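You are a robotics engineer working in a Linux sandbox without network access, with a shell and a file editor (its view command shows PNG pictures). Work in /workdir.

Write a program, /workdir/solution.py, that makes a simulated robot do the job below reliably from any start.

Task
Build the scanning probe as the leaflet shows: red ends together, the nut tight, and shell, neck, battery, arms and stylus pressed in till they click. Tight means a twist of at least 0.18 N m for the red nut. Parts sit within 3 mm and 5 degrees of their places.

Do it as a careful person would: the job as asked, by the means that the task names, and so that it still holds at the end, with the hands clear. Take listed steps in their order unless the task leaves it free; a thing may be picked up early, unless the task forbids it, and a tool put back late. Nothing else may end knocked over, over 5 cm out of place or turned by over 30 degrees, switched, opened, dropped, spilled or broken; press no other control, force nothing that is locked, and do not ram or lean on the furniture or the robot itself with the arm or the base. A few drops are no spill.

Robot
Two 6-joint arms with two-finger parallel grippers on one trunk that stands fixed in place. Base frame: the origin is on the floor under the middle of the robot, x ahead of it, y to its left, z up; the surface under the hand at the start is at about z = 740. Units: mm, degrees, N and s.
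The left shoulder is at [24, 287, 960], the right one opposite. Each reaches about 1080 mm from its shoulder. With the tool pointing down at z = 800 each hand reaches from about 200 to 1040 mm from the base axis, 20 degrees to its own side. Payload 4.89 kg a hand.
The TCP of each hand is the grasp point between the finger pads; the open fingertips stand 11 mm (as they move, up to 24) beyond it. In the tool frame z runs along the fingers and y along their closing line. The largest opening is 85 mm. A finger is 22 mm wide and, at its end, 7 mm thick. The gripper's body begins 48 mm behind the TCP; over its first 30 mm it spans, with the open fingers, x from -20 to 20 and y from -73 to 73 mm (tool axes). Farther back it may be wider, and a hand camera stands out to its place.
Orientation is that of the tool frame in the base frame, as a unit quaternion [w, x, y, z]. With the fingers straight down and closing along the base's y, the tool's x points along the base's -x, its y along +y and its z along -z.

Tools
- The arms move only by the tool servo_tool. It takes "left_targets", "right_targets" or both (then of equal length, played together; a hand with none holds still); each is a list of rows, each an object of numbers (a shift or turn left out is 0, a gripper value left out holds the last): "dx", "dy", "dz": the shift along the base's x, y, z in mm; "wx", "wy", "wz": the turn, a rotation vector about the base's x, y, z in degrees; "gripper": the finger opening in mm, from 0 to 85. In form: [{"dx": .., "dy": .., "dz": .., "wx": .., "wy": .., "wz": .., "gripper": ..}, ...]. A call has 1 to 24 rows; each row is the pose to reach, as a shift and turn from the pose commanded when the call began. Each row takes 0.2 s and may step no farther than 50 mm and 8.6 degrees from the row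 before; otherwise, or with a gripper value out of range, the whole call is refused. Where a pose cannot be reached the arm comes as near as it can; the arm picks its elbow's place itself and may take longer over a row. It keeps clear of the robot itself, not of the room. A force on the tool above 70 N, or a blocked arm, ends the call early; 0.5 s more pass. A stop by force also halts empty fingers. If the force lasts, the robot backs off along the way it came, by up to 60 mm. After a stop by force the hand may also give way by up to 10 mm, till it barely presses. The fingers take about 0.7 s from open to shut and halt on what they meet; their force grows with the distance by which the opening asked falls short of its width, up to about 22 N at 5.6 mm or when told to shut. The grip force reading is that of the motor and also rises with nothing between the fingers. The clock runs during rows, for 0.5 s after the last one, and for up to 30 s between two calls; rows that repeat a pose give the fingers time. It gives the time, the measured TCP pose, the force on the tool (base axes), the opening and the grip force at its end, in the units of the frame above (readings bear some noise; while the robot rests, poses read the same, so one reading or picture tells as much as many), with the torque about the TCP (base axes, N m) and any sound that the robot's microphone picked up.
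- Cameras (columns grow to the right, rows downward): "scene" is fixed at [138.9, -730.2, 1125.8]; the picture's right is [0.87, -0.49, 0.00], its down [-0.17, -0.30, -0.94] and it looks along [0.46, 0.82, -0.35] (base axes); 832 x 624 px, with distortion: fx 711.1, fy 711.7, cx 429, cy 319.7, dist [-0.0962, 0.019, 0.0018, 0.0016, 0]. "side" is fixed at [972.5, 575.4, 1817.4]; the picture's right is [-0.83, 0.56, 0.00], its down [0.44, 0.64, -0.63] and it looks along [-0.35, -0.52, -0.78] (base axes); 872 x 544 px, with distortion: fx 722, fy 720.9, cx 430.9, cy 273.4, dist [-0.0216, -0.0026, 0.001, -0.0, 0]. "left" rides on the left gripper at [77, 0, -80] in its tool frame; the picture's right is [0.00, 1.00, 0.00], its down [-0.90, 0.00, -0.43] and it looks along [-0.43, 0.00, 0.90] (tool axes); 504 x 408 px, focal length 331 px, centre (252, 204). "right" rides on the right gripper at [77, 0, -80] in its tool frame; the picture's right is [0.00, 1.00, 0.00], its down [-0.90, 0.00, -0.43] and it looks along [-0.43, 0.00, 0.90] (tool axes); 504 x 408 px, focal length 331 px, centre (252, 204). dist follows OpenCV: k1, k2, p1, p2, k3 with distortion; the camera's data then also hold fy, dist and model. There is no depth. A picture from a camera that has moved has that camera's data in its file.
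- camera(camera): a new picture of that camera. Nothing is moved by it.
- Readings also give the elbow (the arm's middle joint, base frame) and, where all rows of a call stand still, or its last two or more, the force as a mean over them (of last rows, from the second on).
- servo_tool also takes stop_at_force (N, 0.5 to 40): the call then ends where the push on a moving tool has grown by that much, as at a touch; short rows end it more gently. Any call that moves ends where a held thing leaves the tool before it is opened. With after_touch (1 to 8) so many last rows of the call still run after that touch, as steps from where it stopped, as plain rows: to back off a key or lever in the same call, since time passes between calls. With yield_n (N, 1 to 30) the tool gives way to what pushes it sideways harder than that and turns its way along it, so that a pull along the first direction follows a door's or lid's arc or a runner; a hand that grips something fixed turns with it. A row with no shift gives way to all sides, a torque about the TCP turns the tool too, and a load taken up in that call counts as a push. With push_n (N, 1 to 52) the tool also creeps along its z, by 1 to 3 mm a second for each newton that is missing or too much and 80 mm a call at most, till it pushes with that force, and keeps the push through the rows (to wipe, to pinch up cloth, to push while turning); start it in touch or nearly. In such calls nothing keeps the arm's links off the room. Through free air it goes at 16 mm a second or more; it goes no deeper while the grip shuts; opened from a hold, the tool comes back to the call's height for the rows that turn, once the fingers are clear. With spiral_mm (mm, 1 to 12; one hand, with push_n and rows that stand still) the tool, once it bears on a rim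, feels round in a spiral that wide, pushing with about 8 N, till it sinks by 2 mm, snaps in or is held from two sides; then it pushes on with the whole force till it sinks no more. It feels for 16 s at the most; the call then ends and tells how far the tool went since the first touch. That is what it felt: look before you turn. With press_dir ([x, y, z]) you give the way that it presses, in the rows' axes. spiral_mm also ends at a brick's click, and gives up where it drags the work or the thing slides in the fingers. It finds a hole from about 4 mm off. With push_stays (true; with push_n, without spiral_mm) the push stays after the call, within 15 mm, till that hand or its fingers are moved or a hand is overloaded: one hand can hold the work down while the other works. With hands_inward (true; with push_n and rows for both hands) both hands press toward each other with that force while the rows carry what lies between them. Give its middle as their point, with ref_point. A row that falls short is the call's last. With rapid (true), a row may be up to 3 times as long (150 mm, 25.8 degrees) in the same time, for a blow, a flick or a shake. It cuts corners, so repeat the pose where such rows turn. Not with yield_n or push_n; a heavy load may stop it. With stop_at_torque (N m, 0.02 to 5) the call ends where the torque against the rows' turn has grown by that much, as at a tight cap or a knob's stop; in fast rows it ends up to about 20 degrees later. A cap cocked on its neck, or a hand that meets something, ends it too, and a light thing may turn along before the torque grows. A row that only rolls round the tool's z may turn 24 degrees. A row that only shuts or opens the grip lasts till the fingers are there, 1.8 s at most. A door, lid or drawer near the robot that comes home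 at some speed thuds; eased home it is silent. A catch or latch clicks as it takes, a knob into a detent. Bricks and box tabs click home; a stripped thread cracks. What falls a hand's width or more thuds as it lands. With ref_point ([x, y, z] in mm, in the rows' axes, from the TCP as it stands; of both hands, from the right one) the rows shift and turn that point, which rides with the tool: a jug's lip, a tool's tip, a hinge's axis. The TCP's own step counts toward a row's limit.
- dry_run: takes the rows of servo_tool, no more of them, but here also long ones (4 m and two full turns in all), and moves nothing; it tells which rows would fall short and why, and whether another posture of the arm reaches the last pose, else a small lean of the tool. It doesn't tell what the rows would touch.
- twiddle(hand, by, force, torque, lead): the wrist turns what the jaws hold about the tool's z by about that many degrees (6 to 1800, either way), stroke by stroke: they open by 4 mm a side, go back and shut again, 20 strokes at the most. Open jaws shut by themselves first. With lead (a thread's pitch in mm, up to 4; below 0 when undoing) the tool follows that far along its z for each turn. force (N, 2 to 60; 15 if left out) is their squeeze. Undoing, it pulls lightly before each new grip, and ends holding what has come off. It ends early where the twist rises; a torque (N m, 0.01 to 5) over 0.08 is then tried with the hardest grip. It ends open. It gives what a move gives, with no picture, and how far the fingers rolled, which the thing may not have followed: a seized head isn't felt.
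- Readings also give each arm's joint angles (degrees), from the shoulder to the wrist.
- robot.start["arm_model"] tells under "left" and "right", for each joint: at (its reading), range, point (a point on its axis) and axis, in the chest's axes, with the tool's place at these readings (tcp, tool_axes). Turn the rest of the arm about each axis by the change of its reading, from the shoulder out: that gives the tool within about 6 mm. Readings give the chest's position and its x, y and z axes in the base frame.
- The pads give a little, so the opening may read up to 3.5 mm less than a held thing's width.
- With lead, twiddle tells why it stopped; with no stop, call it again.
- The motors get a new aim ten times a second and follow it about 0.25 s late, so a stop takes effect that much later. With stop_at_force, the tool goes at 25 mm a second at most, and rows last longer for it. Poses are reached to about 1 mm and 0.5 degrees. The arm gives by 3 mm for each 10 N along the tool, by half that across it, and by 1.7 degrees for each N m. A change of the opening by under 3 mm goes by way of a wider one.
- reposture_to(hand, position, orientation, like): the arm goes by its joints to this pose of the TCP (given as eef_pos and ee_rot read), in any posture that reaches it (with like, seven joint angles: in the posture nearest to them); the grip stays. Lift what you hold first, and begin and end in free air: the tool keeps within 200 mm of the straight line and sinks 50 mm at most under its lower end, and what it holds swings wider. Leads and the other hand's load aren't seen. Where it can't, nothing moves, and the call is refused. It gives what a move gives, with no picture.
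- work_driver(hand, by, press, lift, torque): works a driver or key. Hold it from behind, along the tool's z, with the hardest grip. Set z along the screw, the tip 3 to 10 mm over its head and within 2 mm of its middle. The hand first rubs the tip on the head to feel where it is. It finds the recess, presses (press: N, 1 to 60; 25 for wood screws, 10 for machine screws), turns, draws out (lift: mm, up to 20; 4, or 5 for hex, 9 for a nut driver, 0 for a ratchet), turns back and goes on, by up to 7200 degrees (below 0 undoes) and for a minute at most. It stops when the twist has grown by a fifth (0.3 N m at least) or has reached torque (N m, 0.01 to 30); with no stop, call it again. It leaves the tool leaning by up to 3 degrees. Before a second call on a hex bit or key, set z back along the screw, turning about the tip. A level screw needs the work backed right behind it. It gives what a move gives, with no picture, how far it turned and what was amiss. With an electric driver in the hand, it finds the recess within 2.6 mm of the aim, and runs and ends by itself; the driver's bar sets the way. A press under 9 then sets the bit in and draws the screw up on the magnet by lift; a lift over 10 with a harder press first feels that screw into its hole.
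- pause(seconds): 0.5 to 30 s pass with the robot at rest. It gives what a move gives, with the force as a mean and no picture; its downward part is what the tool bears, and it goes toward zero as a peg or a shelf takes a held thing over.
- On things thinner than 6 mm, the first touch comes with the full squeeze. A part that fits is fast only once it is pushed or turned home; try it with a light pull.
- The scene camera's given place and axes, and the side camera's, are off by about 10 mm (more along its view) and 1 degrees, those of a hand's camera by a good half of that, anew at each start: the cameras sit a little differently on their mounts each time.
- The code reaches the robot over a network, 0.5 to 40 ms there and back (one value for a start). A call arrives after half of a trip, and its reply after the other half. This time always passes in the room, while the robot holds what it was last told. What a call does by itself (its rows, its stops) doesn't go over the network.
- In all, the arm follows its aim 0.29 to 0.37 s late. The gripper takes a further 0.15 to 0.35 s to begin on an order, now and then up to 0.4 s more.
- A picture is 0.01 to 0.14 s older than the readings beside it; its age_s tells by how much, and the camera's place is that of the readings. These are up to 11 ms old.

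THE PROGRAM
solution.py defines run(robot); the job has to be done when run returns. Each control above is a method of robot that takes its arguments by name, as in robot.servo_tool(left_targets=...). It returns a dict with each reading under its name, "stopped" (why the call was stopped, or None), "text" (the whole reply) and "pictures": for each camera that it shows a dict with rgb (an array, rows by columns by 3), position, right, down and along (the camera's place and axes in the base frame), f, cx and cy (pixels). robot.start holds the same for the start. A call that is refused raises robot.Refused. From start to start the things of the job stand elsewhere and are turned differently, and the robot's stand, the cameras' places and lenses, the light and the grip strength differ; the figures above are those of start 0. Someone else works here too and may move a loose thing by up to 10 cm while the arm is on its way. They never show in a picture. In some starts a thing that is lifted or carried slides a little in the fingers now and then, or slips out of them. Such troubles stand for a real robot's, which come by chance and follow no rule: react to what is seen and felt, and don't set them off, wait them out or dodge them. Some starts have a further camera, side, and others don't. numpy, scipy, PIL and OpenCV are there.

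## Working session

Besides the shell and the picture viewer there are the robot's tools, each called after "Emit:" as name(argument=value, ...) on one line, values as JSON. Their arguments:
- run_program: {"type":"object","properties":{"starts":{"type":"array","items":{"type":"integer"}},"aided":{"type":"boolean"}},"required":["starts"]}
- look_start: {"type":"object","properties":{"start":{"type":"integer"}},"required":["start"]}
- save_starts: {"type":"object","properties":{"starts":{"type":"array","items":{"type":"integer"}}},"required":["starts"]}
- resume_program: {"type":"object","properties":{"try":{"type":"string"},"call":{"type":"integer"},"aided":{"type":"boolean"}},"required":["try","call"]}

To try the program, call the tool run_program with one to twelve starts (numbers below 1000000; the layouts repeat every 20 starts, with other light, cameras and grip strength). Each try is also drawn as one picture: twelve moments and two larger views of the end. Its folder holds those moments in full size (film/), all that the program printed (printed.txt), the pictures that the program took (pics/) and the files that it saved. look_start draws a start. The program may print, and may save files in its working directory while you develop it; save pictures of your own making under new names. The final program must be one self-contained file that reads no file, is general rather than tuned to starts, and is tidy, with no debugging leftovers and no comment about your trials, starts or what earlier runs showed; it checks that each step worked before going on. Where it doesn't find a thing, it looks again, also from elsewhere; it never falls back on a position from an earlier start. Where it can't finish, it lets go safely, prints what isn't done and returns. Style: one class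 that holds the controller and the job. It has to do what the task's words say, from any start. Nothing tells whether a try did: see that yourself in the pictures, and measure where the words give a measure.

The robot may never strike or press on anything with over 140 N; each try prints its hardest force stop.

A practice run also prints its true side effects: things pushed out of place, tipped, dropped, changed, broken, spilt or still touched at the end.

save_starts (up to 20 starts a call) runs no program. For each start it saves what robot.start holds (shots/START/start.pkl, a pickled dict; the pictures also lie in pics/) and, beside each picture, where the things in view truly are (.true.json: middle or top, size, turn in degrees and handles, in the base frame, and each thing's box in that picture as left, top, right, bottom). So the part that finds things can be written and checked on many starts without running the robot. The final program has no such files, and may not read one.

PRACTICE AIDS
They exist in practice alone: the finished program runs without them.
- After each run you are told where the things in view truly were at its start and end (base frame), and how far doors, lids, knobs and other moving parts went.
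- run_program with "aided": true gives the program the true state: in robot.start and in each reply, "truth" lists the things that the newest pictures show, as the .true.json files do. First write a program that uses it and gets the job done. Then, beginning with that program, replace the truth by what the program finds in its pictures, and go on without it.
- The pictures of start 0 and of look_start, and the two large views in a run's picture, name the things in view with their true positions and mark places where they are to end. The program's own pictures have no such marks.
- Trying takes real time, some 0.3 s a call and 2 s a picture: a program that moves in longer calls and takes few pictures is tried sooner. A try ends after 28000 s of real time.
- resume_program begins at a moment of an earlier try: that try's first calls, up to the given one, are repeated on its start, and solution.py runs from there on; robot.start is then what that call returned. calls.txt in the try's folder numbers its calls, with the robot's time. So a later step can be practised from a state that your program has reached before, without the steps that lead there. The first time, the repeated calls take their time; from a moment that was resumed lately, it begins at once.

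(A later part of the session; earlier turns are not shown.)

```bash
cd /workdir/dev/src; cat b_see.py
```

```text
    # ---- Pictures ----

    def look(self, hand):
        return self.view_of(hand, self.listen(self.robot.camera(camera=hand))["pictures"][hand])

    @staticmethod
    def camera_pose(picture):
        matrix = pose(picture["position"])
        left, _, right = np.linalg.svd(np.c_[picture["right"], picture["down"], picture["along"]])
        matrix[:3, :3] = left @ right
        return matrix

    def view_of(self, hand, picture):
        tool = self.tool(hand)
        return Record(hand=hand, camera=tool @ self.mount[hand], tool=tool, focal=picture["f"], colours=None,
                      centre=np.array([picture["cx"], picture["cy"]]) - 0.5,
                      sharp=cv2.GaussianBlur(picture["rgb"].astype(np.float32), (0, 0), 0.6),
                      fingers=Record(pose=tool, solids=fingers(self.opening(hand))))

    def eye(self, view):
        return view.camera @ self.mount_error[view.hand]

    def project(self, view, points):
        seen = moved(inv(self.eye(view)), points)
        return seen[..., :2] / np.maximum(seen[..., 2:], 5) * view.focal + view.centre

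    @staticmethod
    def tones(view):
        """Brightness, blueness and greenness of each pixel, as logarithms."""
        mix = np.float32([[1 / 3, 1 / 3, 1 / 3], [-1, 0, 1], [-0.5, 1, -0.5]])
        return np.log(view.sharp + 6) @ mix.T

    def learn_tint(self, hand, views):
        """Notes the table's colour as this hand's camera shows it."""
        tones = np.concatenate([self.tones(view)[::4, ::4, 1:].reshape(-1, 2) for view in views])
        self.tint[hand] = np.median(tones[np.abs(tones[:, 0] - np.percentile(tones[:, 0], 70)) < 0.08], 0)

    def colours(self, view):
        """How well each pixel shows each colour, judged against the table; the frame and fingers are unknown."""
        if view.colours is None:
            tones, tint = self.tones(view), self.tint[view.hand]
            blue, green = tones[..., 1] - tint[0], tones[..., 2] - tint[1]
            light = tones[..., 0] - np.percentile(tones[..., 0][np.abs(blue) <= max(0.06, np.abs(blue).min())], 60)
            maps = np.ones((ANY + 1,) + light.shape, np.float32)
            maps[BARE] = ramp(np.abs(blue), 0.2, 0.1) * ramp(np.abs(green), 0.12, 0.06) * ramp(light, -1.2, -0.8)
            maps[TAKEN] = 1 - maps[BARE]
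            maps[PLAIN] = ramp(blue, -0.1, -0.2) * ramp(blue, -0.9, -0.7) * ramp(np.abs(green), 0.2, 0.1)
            maps[DARK] = ramp(light, -0.3, -0.7)
            maps[RED] = cv2.dilate(ramp(blue, -0.6, -0.9) * ramp(green, -0.05, -0.15), None)
            maps[BLUE] = ramp(blue, 0.05, 0.2)
            maps[GREEN] = cv2.dilate(ramp(green, 0.08, 0.2) * ramp(blue, -0.9, -0.7), None)
            maps[YELLOW] = ramp(green, 0.05, 0.15) * ramp(blue, -0.6, -0.8)
            maps[ORANGE] = cv2.dilate(ramp(blue, -0.55, -0.85), np.ones((5, 5)))
            unknown = np.ones(light.shape, np.uint8)
            unknown[1:-1, 1:-1] = 0
            for solid in view.fingers.solids:
                self.paint(unknown, self.project(view, moved(view.tool, solid.corners)), 1)
            maps[:, unknown > 0] = 0.25
            view.colours = maps
        return view.colours

    def discount(self, view, bodies):
        """Lets known bodies pass for bare table in the picture, and their own colours count for half."""
        maps = self.colours(view)
        worth = np.ones_like(maps)
        for body in bodies:
            for solid in body.solids + body.stand:
                corners = moved(body.pose, solid.corners)
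                if moved(inv(view.camera), corners)[:, 2].min() > 20:
                    self.paint(maps[BARE], self.project(view, corners), 1)
                    for colour in {TAKEN, PLAIN, solid.top, solid.side, solid.shade} - {ANY}:
                        self.paint(worth[colour], self.project(view, corners), 0.5)
        maps *= worth

    @staticmethod
    def paint(image, points, value):
        cv2.fillConvexPoly(image, cv2.convexHull(np.int32(np.round(points * 4))), value, shift=2)

    @staticmethod
    def sample(image, pixels, *layer):
        columns = np.clip(np.rint(pixels[..., 0]).astype(int), 0, image.shape[-1] - 1)
        rows = np.clip(np.rint(pixels[..., 1]).astype(int), 0, image.shape[-2] - 1)
        return image[(*layer, rows, columns)]

    # ---- Finding things by their colours ----

    def surface(self, view, bodies, pixels):
        """The colour that the bodies should show at each pixel; faces that don't look up may mirror the table."""
        eye = self.eye(view)
        rays = np.c_[(pixels - view.centre) / view.focal, np.ones(len(pixels))] @ eye[:3, :3].T
        colours, depths = np.full(len(pixels), ANY), np.full(len(pixels), np.inf)
        for body in bodies:
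            start, ways = moved(inv(body.pose), eye[:3, 3]), unit(rays) @ body.pose[:3, :3]
            for solid in body.solids + body.stand:
                near = np.flatnonzero(passing(solid, start, ways))
                slopes = ways[near] @ solid.normals.T + 1e-9
                crossings = (solid.levels - solid.normals @ start) / slopes
                entries = np.where(slopes < 0, crossings, 0)
                hit = entries.max(1) < np.minimum(np.where(slopes > 0, crossings, np.inf).min(1), depths[near])
                upward = solid.normals[entries[hit].argmax(1)] @ body.pose[2, :3] > 0.75
                colours[near[hit]], depths[near[hit]] = np.where(upward, solid.top, solid.side), entries[hit].max(1)
        return colours

    def probes(self, view, bodies):
        """Pixels at which the bodies should show each colour, with a band of bare table round them."""
        solids = [moved(body.pose, solid.corners) for body in bodies for solid in body.solids + body.stand]
        cell = 1.5 * view.focal / norm(solids[0].mean(0) - view.camera[:3, 3])
        cells = self.project(view, np.concatenate(solids)) / cell
        origin = cells.min(0) - 6
        shape = np.zeros(np.clip(np.ptp(cells, axis=0)[::-1].astype(int) + 13, 1, 400), np.uint8)
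        for outline in np.split(cells - origin, np.cumsum([len(corners) for corners in solids])[:-1]):
            self.paint(shape, outline, 1)
        gap = cv2.distanceTransform(1 - shape, cv2.DIST_L2, 3)
        band, inside = ((np.argwhere(mask)[:, ::-1] + origin) * cell for mask in ((gap > 1.2) & (gap < 4), gap == 0))
        inside = thinned(inside, 400)
        colours = self.surface(view, bodies, inside)
        colours[(colours == ORANGE) & (cell < 1.7)] = ANY
        groups = {BARE: band, **{colour: inside[colours == colour] for colour in range(TAKEN, ANY)}}
        return {colour: thinned(group, 50) for colour, group in groups.items() if len(group)}

    def likeness(self, view, bodies, shifts=np.zeros((1, 2))):
        """How well the picture shows the bodies' colours, shifted by each of these steps in pixels."""
        logs, weights = np.zeros(len(shifts)), 0
        for colour, pixels in self.probes(view, bodies).items():
            hits = self.sample(self.colours(view), shifts[:, None] + pixels, colour).sum(1)
            weight = min(len(pixels) / 20, 1)
            logs, weights = logs + weight * np.log((hits + 1) / (len(pixels) + 1)), weights + weight
        return np.exp(2 * logs / max(weights, 2)) * (weights > 0)

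    def buried(self, bodies, ground, spots=np.zeros((1, 2))):
        """The share of the bodies' core that would lie under a chart's heights, shifted to each of the spots."""
        points = thinned(self.outline(bodies), 80)
        core = 0.65 * points + 0.35 * points.mean(0) + 4 * UP
        return (self.charted(ground, spots[:, None] + core[:, :2]) > core[:, 2] - TABLE).mean(1)

    def sweep(self, views, bodies, spots, yaws, ground=None):
        """The best of these places and turns, over the ground if given, for bodies that are given round the origin."""
        points = np.c_[spots, np.full(len(spots), TABLE + self.outline(bodies)[:, 2].max() - 8)]
        middle, at, scores = points.mean(0), (*spots.mean(0), TABLE), np.ones((len(yaws), len(spots)))
        if ground is not None:
            scores *= [self.buried(self.placed(bodies, turned(yaw, UP * TABLE)), ground, spots) < 0.2 for yaw in yaws]
        for view in views:
            shifts = self.project(view, points) - self.project(view, middle)
            scores *= [self.likeness(view, self.placed(bodies, turned(yaw, at)), shifts) for yaw in yaws]
        turn, spot = np.unravel_index(scores.argmax(), scores.shape)
        return Record(score=scores.max() ** (1 / len(views)), spot=spots[spot], yaw=yaws[turn],
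                      views=views, bodies=bodies)

    def refine(self, rough, turn, others):
        """Narrows down a sweep's match, turned by so much more; rates it by its colours and its edges."""
        turns = rough.yaw + turn + (np.arange(-9, 10, 3) if self.sides(rough.bodies[0]) < 12 else np.zeros(1))
        fine = self.sweep(rough.views, rough.bodies, rough.spot + square(6, 1.5), turns)
        found = self.placed(rough.bodies, turned(fine.yaw, (*fine.spot, TABLE)))
        share = self.fit(rough.views, found, self.slack(found[0]), others=others, reaches=(4, 2))
        return Record(score=fine.score * share, bodies=found, views=rough.views)

    def promise(self, view, bodies):
        """Rates each pixel as the bodies' middle: in a patch of about their size, with their colours nearby."""
        maps, outline = self.colours(view), np.float32(self.outline(bodies)[:, :2])
        scale = view.focal / (view.camera[2, 3] - TABLE)
        size = scale * np.sqrt(cv2.contourArea(cv2.convexHull(outline)))
        upright, cue = self.upright(bodies[0]), bodies[0].kind.cue
        thing = maps[cue if cue and upright else TAKEN]
        inner, outer = (cv2.blur(cv2.blur(thing, span), span)
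                        for span in ((int(0.7 * size) | 1,) * 2, (int(1.8 * size) | 1,) * 2))
        rating = (inner - outer) * (maps[ANY] > 0.5)
        window = (int(2.4 * scale * norm(outline, axis=1).max()),) * 2
        for colour in {solid.side for solid in bodies[0].solids if upright} & {RED, BLUE, GREEN}:
            rating *= cv2.blur(np.float32(maps[colour] > 0.5), window) > 1e-6
        return rating

    def search(self, views, bodies, taken):
        """The likeliest pose, clear of the taken bodies, for bodies that are given round the origin."""
        outline, sides = self.outline(bodies), self.sides(bodies[0])
        radius, level = norm(outline[:, :2], axis=1).max(), TABLE + 0.7 * outline[:, 2].max()
        yaws = np.arange(0, 360 / sides, 30 if sides == 12 else np.clip(600 / radius, 15, 22.5))
        pitch = np.clip(radius / 12, 3, 6)
        spots = grid(np.arange(200, 1080, pitch), np.arange(-650, 650, pitch))
        spots = spots[~self.covered(taken, spots, 8) & (self.charted(self.open_table, spots) > 0)]
        patches = []
        for view in views:
            pixels = self.project(view, np.c_[spots, np.full(len(spots), level)])
            rating = self.sample(self.promise(view, bodies), pixels)
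            while rating.max() > 0.03:
                distance = norm(spots - spots[rating.argmax()], axis=1)
                patches.append((rating.max(), view, spots[distance < 12 + 0.4 * radius]))
                rating[distance < 12 + 0.8 * radius] = 0
        patches.sort(key=lambda patch: -patch[0])
        best, rough = Record(score=0.0, bodies=[]), []
        while patches and best.score < SURE:
            rough += [self.sweep([view], bodies, seeds, yaws) for _, view, seeds in patches[:24]]
            rough.sort(key=score, reverse=True)
            flips = (0, 180) if sides == 1 else (0,)
            best = max([best] + [self.refine(match, flip, taken) for match in rough[:4] for flip in flips], key=score)
            patches, rough = patches[24:], rough[4:]
        return best

    def make_out(self, views, body, spot, others):
        """How the body lies near this spot, on the table or on one of the others, as pictures from all sides show."""
        for view in views:
            self.discount(view, others)
        ground, spots, rough = self.relief(others, 0), spot + square(45, 3), []
        perches = np.arange(0, self.charted(ground, spots).max() + 1, 7)
        for lie in self.lies(body):
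            yaws = np.arange(0, 360 / self.sides(lie), 15 if self.sides(lie) < 12 else 30)
            for quarter in np.split(yaws, max(4 // self.sides(lie), 1)):
                matches = [self.sweep(views, self.placed([lie], pose(UP * perch)), spots, quarter, ground)
                           for perch in perches]
                rough += sorted(matches[1:], key=score)[-2:] + matches[:1]
        level = [self.refine(match, 0, others).bodies[0] for match in sorted(rough, key=score)[-16:]]
        matches = sorted((self.rate(views, lie, self.slack(lie), others, ground) for lie in level), key=score)
        for tilts, match in product(((0,), (-15, 15), (-30, 30)), matches[-3:]):
            if max(map(score, matches)) < SURE or not any(tilts):
                middle, axes = self.outline(match.bodies).mean(0), match.bodies[0].pose[:3, body.kind.is_rod:3].T
                for spin in {tuple(tilt * axis) for tilt in tilts for axis in axes if abs(axis[2]) < 0.8}:
                    tilted, = self.placed(match.bodies, about(middle, spin))
                    matches.append(self.rate(views, tilted, PERCHED, others, ground))
        best = max(matches, key=score).bodies
        for step in (-8, -4, 0, 4, 8) if body.kind.sides == 1 else ():
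            ahead, _, upward = best[0].pose[:3, :3].T
            reversed_, = self.placed(best, pose(step * ahead) @ about(self.centre(best[0]), 180 * upward))
            matches.append(self.rate(views, reversed_, PERCHED, others, ground))
        return max(matches, key=score)

    def rate(self, views, body, slack, others, ground):
        """Fits a fallen body and rates it by its edges, its colours and by how likely it is to lie like that."""
        share = self.fit(views, [body], slack, pose(self.outline([body]).mean(0)), others,
                         (9, 6, 4, 3, 2) if slack is PERCHED else (2,))
        if body.kind.is_rod:
            body.pose = unrolled(body.pose)
        likeness = np.prod([self.likeness(view, [body]) for view in views]) ** (1 / len(views))
        odds = 0.85 ** ((slack is PERCHED) + (not self.upright(body)))
        return Record(score=share * likeness * odds * ramp(self.buried([body], ground)[0], 0.3, 0.05), bodies=[body])

    def refind(self, view, bodies, others, span):
        """Moves the bodies, as one, to where the picture shows them within span; returns how well it does."""
        sides, here = self.sides(bodies[0]), pose((*self.middle(bodies), TABLE))
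        near = self.sweep([view], self.placed(bodies, inv(here)), here[:2, 3] + square(span, max(1.5, span / 16)),
                          range(-8, 9, 4) if sides < 12 else [0])
        turns = range(-40, 50, 10) if (bodies[0].name, sides) == ("neck", 4) else {0, near.yaw}
        motions = [turned(turn, (*near.spot, TABLE)) @ inv(here) for turn in turns]
        return self.fit_best([view], bodies, motions, self.slack(bodies[0]), others, here, 1) * np.sqrt(near.score)

    @staticmethod
    def body(name, at, on_stand=False):
        return Record(name=name, kind=KINDS[name], solids=KINDS[name].solids, pose=at,
                      stand=KINDS[name].stand if on_stand else [], astray=False, haunts=[], misses=[],
                      cramped=False, way=None, home=None)

    @staticmethod
    def upright(body):
        return body.pose[2, 2] > 0.9

    @staticmethod
    def sides(body):
        """From how many sides the body looks alike as it lies."""
        return body.kind.sides if abs(body.pose[2, 2]) > 0.9 else 1

    def slack(self, body):
        return ON_TABLE if self.sides(body) < 12 else UNTURNED

    def lies(self, body):
        """The body round the origin, in each way that it can come to rest."""
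        return [self.body(body.name, self.resting(body, pose(spin=spin))) for spin in [(0, 0, 0)] + body.kind.falls]

    @staticmethod
    def resting(body, turn):
        """The pose in which the body, turned like this, rests with its middle over the origin."""
        corners = moved(turn, np.concatenate([solid.corners for solid in body.solids]))
        return shifted(turn, -(corners.min(0) + np.ptp(corners, axis=0) * (0.5, 0.5, 0)))

    @staticmethod
    def placed(bodies, motion):
        return [Record(**{**vars(body), "pose": motion @ body.pose}) for body in bodies]

    @staticmethod
    def outline(bodies):
        """Points along all edges of the bodies and their stands."""
        points = [np.zeros((0, 3))]
        for body in bodies:
            ends = np.concatenate([solid.edges[:, :2] for solid in body.solids + body.stand])
            long = ends[norm(ends[:, 1] - ends[:, 0], axis=1) > 10]
            between = np.linspace(long[:, 0], long[:, 1], 12).reshape(-1, 3)
            points.append(moved(body.pose, np.r_[ends[::3, 0], between]))
        return np.concatenate(points)

    @staticmethod
    def centre(body):
        corners = np.concatenate([solid.corners for solid in body.solids])
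        return moved(body.pose, (corners.min(0) + corners.max(0)) / 2)

    def middle(self, bodies):
        points = self.outline(bodies)[:, :2]
        return (points.min(0) + points.max(0)) / 2

    def covered(self, bodies, spots, margin):
        """Which of the spots on the table lie under one of the bodies."""
        under = np.zeros(len(spots), bool)
        for body in bodies:
            hull = cv2.convexHull(np.float32(self.outline([body])[:, :2]))
            low, high = hull.min((0, 1)) - margin, hull.max((0, 1)) + margin
            for index in np.flatnonzero(((spots > low) & (spots < high)).all(1)):
                under[index] |= cv2.pointPolygonTest(hull, tuple(map(float, spots[index])), True) > -margin
        return under

    # ---- Measuring things by their edges ----

    def hidden(self, body, points, eye, inset):
        """Which of the points the body hides from the eye, with its solids shrunk by inset."""
        points, eye = moved(inv(body.pose), points), moved(inv(body.pose), eye)
        rays, hides = unit(points - eye), np.zeros(len(points), bool)
        for solid in body.solids + getattr(body, "stand", []):
            near = ~hides & passing(solid, eye, rays)
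            here = points[near] @ solid.normals.T - solid.levels + inset
            there = solid.normals @ eye - solid.levels + inset
            cross = here / np.where(np.abs(here - there) < 1e-9, 1e-9, here - there)
            enter = np.where(here > 0, np.where(there > 0, 2, cross), 0).max(1)
            hides[near] = enter < np.where((there > 0) & (here <= 0), cross, 1).min(1)
        return hides

    def trace(self, view, body, others):
        """Points, three pixels apart, on the body's edges that the picture should show."""
        eye = self.eye(view)[:3, 3]
        edges = np.concatenate([solid.edges for solid in body.solids])
        facing = np.einsum("efk,ek->ef", edges[:, 2:], moved(inv(body.pose), eye) - edges[:, 0]) > 0
        creased = np.concatenate([solid.creased for solid in body.solids])
        ends = edges[(facing[:, 0] != facing[:, 1]) | (creased & facing[:, 0]), :2]
        runs = np.diff(self.project(view, moved(body.pose, ends)), axis=1)[:, 0]
        lengths = np.minimum(norm(runs, axis=1), 600)
        stations = np.arange(1.5, lengths.sum(), 3)
        edge = np.searchsorted(np.cumsum(lengths), stations)
        back = ((np.cumsum(lengths)[edge] - stations) / lengths[edge])[:, None]
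        points = ends[edge, 0] * back + ends[edge, 1] * (1 - back)
        world = moved(body.pose, points)
        pixels = self.project(view, world)
        seen = ((pixels > 4) & (pixels < 2 * view.centre - 4)).all(1)
        for other in [view.fingers] + others + [body]:
            seen[seen] = ~self.hidden(other, world[seen], eye, 0.25 if other is body else -0.7)
        return Record(view=view, body=body, points=points[seen], pixels=pixels[seen], along=unit(runs[edge[seen]]))

    @staticmethod
    def snap(trace, reach):
        """Finds, across each traced point, the nearest strong edge within reach pixels."""
        trace.across = trace.along[:, ::-1] * (-1, 1)
        offsets = np.arange(-reach - 1, reach + 1.01, 0.25)
        line = trace.pixels[:, None] + offsets[:, None] * trace.across[:, None]
        profile = np.mean([cv2.remap(trace.view.sharp, np.float32(line + aside * trace.along[:, None]), None,
                                     cv2.INTER_CUBIC, borderMode=cv2.BORDER_REPLICATE) for aside in (-1, 0, 1)], 0)
        slope, offsets = norm(profile[:, 4:] - profile[:, :-4], axis=2), offsets[3:-3]
        before, here, after = slope[:, :-2], slope[:, 1:-1], slope[:, 2:]
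        merit = ((here >= before) & (here > after)) * here * np.exp(-(1.06 * offsets / reach) ** 2)
        peak = np.arange(len(merit)), merit.argmax(1)
        bend = np.minimum(before[peak] - 2 * here[peak] + after[peak], -1e-6)
        trace.offset = offsets[peak[1]] + 0.25 * np.clip(0.5 * (before[peak] - after[peak]) / bend, -1, 1)
        contrast = here[peak] / np.sqrt(np.maximum(profile.mean((1, 2)), 25) / 100)
        trace.weight = ramp(contrast, 4, 16) * (merit[peak] > 0)
        trace.found = trace.pixels + trace.offset[:, None] * trace.across
        return trace

    def measure(self, views, bodies, others, reach):
        traces = [self.trace(view, body, [other for other in bodies + others if other is not body])
                  for view in views for body in bodies]
        return [self.snap(trace, reach) for trace in traces if len(trace.points)]

    def residuals(self, trace, frame):
        """How far the found edges lie off the model, and how that grows as the body or the camera moves."""
        eye, world = self.eye(trace.view), moved(trace.body.pose, trace.points)
        seen = moved(inv(eye), world)
        slant = (seen[:, :2] / seen[:, 2:] * trace.across).sum(1)
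        by_seen = np.c_[trace.across, -slant] * trace.view.focal / seen[:, 2:]
        by_frame = by_seen @ eye[:3, :3].T @ frame[:3, :3]
        by_body = np.c_[by_frame, np.radians(np.cross(moved(inv(frame), world), by_frame))]
        by_camera = np.c_[-by_seen, np.radians(np.cross(by_seen, seen))]
        return ((self.project(trace.view, world) - trace.found) * trace.across).sum(1), by_body, by_camera

    @staticmethod
    def trust(trace, errors, scale):
        weights = trace.weight / (1 + (errors / scale) ** 2) ** 2
        return weights / (1 + weights.sum() / 150)

    def fit(self, views, bodies, slack=ON_TABLE, frame=None, others=(), reaches=(6, 3, 2)):
        """Moves the bodies, as one, onto their edges; returns the share of those that the pictures bear out."""
        frame = pose(bodies[0].pose[:3, 3]) if frame is None else frame
        starts, change, prior = [body.pose for body in bodies], np.zeros(6), np.array(slack, float) ** -2
        for reach in reaches:
            traces = self.measure(views, bodies, list(others), reach)
            for scale in (reach / 2, reach / 3, reach / 4):
                curvature, slope = np.diag(prior), prior * change
                for trace in traces:
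                    errors, growth, _ = self.residuals(trace, frame)
                    weighted = growth.T * self.trust(trace, errors, scale)
                    curvature, slope = curvature + weighted @ growth, slope + weighted @ errors
                change = change - np.linalg.solve(curvature, slope)
                for body, start in zip(bodies, starts):
                    body.pose = frame @ pose(change[:3], change[3:]) @ inv(frame) @ start
        hits = sum(((trace.weight > 0.3) & (np.abs(self.residuals(trace, frame)[0]) < 0.8)).sum() for trace in traces)
        return hits / (sum(len(trace.points) for trace in traces) + 10)

    def fit_best(self, views, bodies, motions, slack, others=(), frame=None, favour=1.15):
        """Fits the bodies from where they are, which is favoured, and after each motion; keeps the best fit."""
        tries = [self.placed(bodies, motion) for motion in [pose()] + motions]
        shares = [self.fit(views, found, slack, frame, others) for found in tries]
        best = np.argmax([favour * shares[0]] + shares[1:])
        if shares[best] > LIKELY:
            for body, found in zip(bodies, tries[best]):
                body.pose = found.pose
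        return shares[best]

    def adjust(self, traces):
        """Finds the cameras' true places on the hands, and those of the traced bodies, from all traces together."""
        bodies = list({id(trace.body): trace.body for trace in traces}.values())
        columns = {key: 6 * index + np.arange(6) for index, key in enumerate([*SIDE, *map(id, bodies)])}
        prior = np.r_[ON_MOUNT, ON_MOUNT, np.tile(ON_TABLE, len(bodies))] ** -2.0
        for scale in (30, 10, 3, 1, 0.6, 0.6):
            curvature, slope = np.diag(prior), np.zeros(len(prior))
            for hand, error in self.mount_error.items():
                slope[columns[hand]] = prior[columns[hand]] * np.r_[error[:3, 3], spin_of(error)]
            for trace in traces:
                errors, by_body, by_camera = self.residuals(trace, pose(trace.body.pose[:3, 3]))
                growth, index = np.c_[by_camera, by_body], np.r_[columns[trace.view.hand], columns[id(trace.body)]]
                weighted = growth.T * self.trust(trace, errors, scale)
                curvature[np.ix_(index, index)] += weighted @ growth
                slope[index] += weighted @ errors
            change = -np.linalg.solve(curvature, slope)
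            for hand in SIDE:
                self.mount_error[hand] = self.mount_error[hand] @ pose(*change[columns[hand]].reshape(2, 3))
            for body in bodies:
                shift, spin = change[columns[id(body)]].reshape(2, 3)
                body.pose = pose(shift * (1, 1, 0)) @ about(body.pose[:3, 3], spin * UP) @ body.pose
```

```bash
cd /workdir/dev/src; cat d_move.py
```

```text
    # ---- Room to move ----

    def chart_table(self, views):
        """Charts the bare table, and guesses a height for all else that isn't a known part."""
        spots = CHART_CORNER + CHART_CELL * np.indices(CHART_SHAPE)[::-1].reshape(2, -1).T
        points = np.c_[spots, np.full(len(spots), TABLE)]
        bare = np.max([self.sample(self.colours(view), self.project(view, points), BARE) for view in views], 0) > 0.5
        self.fixtures = np.zeros_like(self.fixtures)
        known = self.relief(self.things(), 25) > 0
        other = cv2.morphologyEx(np.uint8(~bare.reshape(CHART_SHAPE) & ~known), cv2.MORPH_OPEN, np.ones((7, 7)))
        self.open_table = CHART_CELL * cv2.distanceTransform(1 - other, cv2.DIST_L2, 5)
        standing = np.uint8((other > 0) & (np.cumsum(1 - other, 1) > 20))
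        inside = CHART_CELL * cv2.distanceTransform(standing, cv2.DIST_L2, 5)
        self.fixtures = np.minimum(30 * standing + 1.7 * inside, 280).astype(np.float32)

    def relief(self, bodies, margin):
        """A chart of the heights over the table of the fixtures and these bodies, each spread by margin."""
        heights = np.zeros(CHART_SHAPE, np.float32)
        solids = [moved(body.pose, solid.corners) for body in bodies for solid in body.solids + body.stand]
        for corners in sorted(solids, key=lambda corners: corners[:, 2].max()):
            self.paint(heights, (corners[:, :2] - CHART_CORNER) / CHART_CELL, corners[:, 2].max() - TABLE)
        disc = cv2.getStructuringElement(cv2.MORPH_ELLIPSE, (2 * int(margin / CHART_CELL) + 1,) * 2)
        return cv2.dilate(np.maximum(heights, self.fixtures), disc)

    def charted(self, chart, points):
        return self.sample(chart, (points[..., :2] - CHART_CORNER) / CHART_CELL)

    def things(self, *but):
        """All known bodies that rest somewhere."""
        return [body for body in self.loose + self.built + self.stands
                if not any(body is other for other in but + tuple(self.held.values()))]

    @staticmethod
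    def arm_span(hand, tool):
        """The yaw that leaves the wrist in the middle of its range, and how much reach the arm has to spare."""
        wrist = moved(tool, WRIST)
        x, y, z = wrist - SHOULDERS[hand]
        out = max(np.hypot(x, y), 135)
        middle = np.degrees(np.arctan2(y, x) + SIDE[hand] * np.arcsin(134 / out))
        link = 100 * unit(np.array([-tool[2, 2], turned(middle)[:, 0] @ tool[:, 2]]))
        ahead, up = (np.sqrt(out ** 2 - 134 ** 2), z) - link
        stretch, height = np.hypot(ahead, up), wrist[2] - link[1] - TABLE
        from_trunk = norm(wrist[:2]) - 250 - 200 * norm(tool[:2, 2])
        from_other = norm(wrist[:2] - (PARKED[OTHER[hand]][:2], (130, -300 * SIDE[hand])), axis=1).min() - 200
        return middle, min(816 - stretch, stretch - 150, out - 260, height - 80, wrist[0] - 190, from_trunk, from_other)

    def stance(self, hand, tool):
        """A pose as place, lean and yaw, with the yaw counted the way round that the wrist allows."""
        upright, middle = tool @ pose(spin=(0, 180, 0)), self.arm_span(hand, tool)[0]
        _, _, z, w = Rotation.from_matrix(upright[:3, :3]).as_quat()
        yaw = middle + wrapped(2 * np.degrees(np.arctan2(z, w)) - middle)
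        return np.r_[tool[:3, 3], spin_of(turned(-yaw) @ upright)[:2], yaw]

    def reliefs(self, *but):
        """Charts of all that is in the way of a hand, with ever wider margins."""
        others = [other for other in self.things(*but) if not any(other.solids is body.stand for body in but)]
        return [self.relief(others, margin) for margin in (0, 5, 10, 15, 20)]

    def ease(self, hand, tool, points, reliefs):
        """Rates a pose by the least that it has to spare: in room round the hand, in reach and at the wrist."""
        middle, reach = self.arm_span(hand, tool)
        outward = unit(np.cross(tool[:3, 2], turned(middle)[:3, 1]))
        twist = max(abs(self.stance(hand, tool)[5] - middle), np.degrees(np.arccos(-0.9999 * tool[:3, 0] @ outward)))
        points = moved(tool, points)
        gaps = np.array([(points[:, 2] - TABLE - self.charted(relief, points)).min() for relief in reliefs])
        room, across = 5 * (gaps > 0).sum() + min(gaps[0], 0), max(-SIDE[hand] * tool[1, 3], 0)
        return min(room, (165 - twist) / 2, reach / 2) - twist / 60 - across / 50

    # ---- Moving ----

    def follow(self, hand, poses, gripper=None, **options):
        """Plays one row for each pose; tells why the robot stopped early, if it did."""
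        origin, rows = self.aim[hand], []
        for target in poses:
            values = np.r_[target[:3, 3] - origin[:3, 3], spin_of(target @ inv(origin))].tolist()
            rows.append(dict(zip(("dx", "dy", "dz", "wx", "wy", "wz"), values)))
            if gripper is not None:
                rows[-1]["gripper"] = float(np.clip(gripper, 0, 85))
        stopped = self.order("servo_tool", **{hand + "_targets": rows}, **options)
        tool, body = self.tool(hand), self.held[hand]
        if stopped or "out of reach" in self.state["text"] or apart(tool, poses[-1])[0] > 12:
            self.aim = {side: self.tool(side) for side in SIDE}
        else:
            self.aim[hand] = poses[-1]
        if body:
            body.pose = tool @ body.grip
            if self.opening(hand) < body.width - 2.5 or "left the tool" in (stopped or ""):
                raise RuntimeError(f"the {body.name} has slipped")
        return stopped

    def route(self, hand, goal, shares):
        start, end = self.stance(hand, self.aim[hand]), self.stance(hand, goal)
        return [posed(start + share * (end - start)) for share in shares]

    def glide(self, hand, goal, gripper=None, leeway=8):
        """Moves straight to the goal through free air, easing in and out."""
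        way = self.stance(hand, goal) - self.stance(hand, self.aim[hand])
        steps = max(norm(way[:3]) / 42, (norm(way[3:5]) + abs(way[5])) / 7.8, 0.1)
        legs = int(np.ceil(steps / 20.5))
        rows = np.arange(int(np.ceil(steps / legs)) + 2)
        speeds = np.minimum(np.minimum(rows + 1, rows[::-1] + 1), 3)
        for stop in self.route(hand, goal, np.arange(1, legs + 1) / legs):
            if self.follow(hand, self.route(hand, stop, np.r_[np.cumsum(speeds) / speeds.sum(), 1]), gripper):
                raise RuntimeError(f"the {hand} hand was stopped: {self.state['stopped']}")
            distance, angle = apart(self.tool(hand), stop)
            if distance > leeway or angle > 8:
                self.aim[hand] = self.tool(hand)
                raise RuntimeError(f"the {hand} hand can't reach {stop[:3, 3].round()}")
            self.aim[hand] = self.route(hand, self.tool(hand), [0.25])[0]

    def creep(self, hand, goal, guard, step=3.0, gripper=None):
        """Moves slowly to the goal; tells whether a push of guard N stopped it."""
        rows = int(np.clip(np.ceil(apart(self.aim[hand], goal)[0] / step), 1, 21))
        return self.follow(hand, self.route(hand, goal, np.r_[np.arange(1, rows + 1) / rows, 1, 1]), gripper,
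                           stop_at_force=guard)

    def grip(self, hand, opening):
        self.follow(hand, [self.aim[hand]], opening)

    def travel(self, hand, goal, gripper=None, leeway=8):
        self.cruise(hand, goal, gripper)
        self.glide(hand, goal, None if self.held[hand] else gripper, leeway)

    def cruise(self, hand, goal, gripper=None):
        """Gets round the shoulder and over all that is in the way to the goal; a load is kept as low as it can be."""
        load, tools = self.held[hand], self.route(hand, goal, np.linspace(0, 1, 31))
        outs = [norm((moved(tool, WRIST) - SHOULDERS[hand])[:2]) for tool in tools]
        if min(outs) + 2 < min(outs[0], outs[-1], 280):
            self.travel(hand, shifted(tools[np.argmin(outs)], (100, 0, 0)), gripper, ROUGHLY)
            tools = self.route(hand, goal, np.linspace(0, 1, 31))
        gripper = None if load else gripper
        points = underside(round(max(self.opening(hand), gripper or 0)))
        if load:
            points = np.r_[points, self.outline([self.body(load.name, load.grip)])]
        relief = self.relief(self.things(), 20)
        carried = np.array([moved(tool, points) - UP * tool[2, 3] for tool in tools])
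        levels = np.maximum.accumulate((TABLE + 20 + self.charted(relief, carried) - carried[..., 2]).max(1))
        gains = [norm(tool[:2, 3] - tools[0][:2, 3]) * (max(levels[-1], goal[2, 3]) - level)
                 for tool, level in zip(tools, levels)]
        legs = [(goal, levels[-1])]
        if load and max(gains) > 4000:
            legs.insert(0, (at_level(tools[np.argmax(gains)], TABLE), levels[np.argmax(gains)]))
        for end, level in legs:
            if level > self.aim[hand][2, 3] + 4:
                self.glide(hand, at_level(self.aim[hand], level), leeway=ROUGHLY)
            if level > end[2, 3] + 4:
                self.glide(hand, at_level(end, level), gripper, ROUGHLY)

    def park(self, hand):
        goal = pointing(PARKED[hand], 0)
        if hand not in self.steadying and apart(self.tool(hand), goal)[0] > 20:
            self.travel(hand, goal, 85, ROUGHLY)
```

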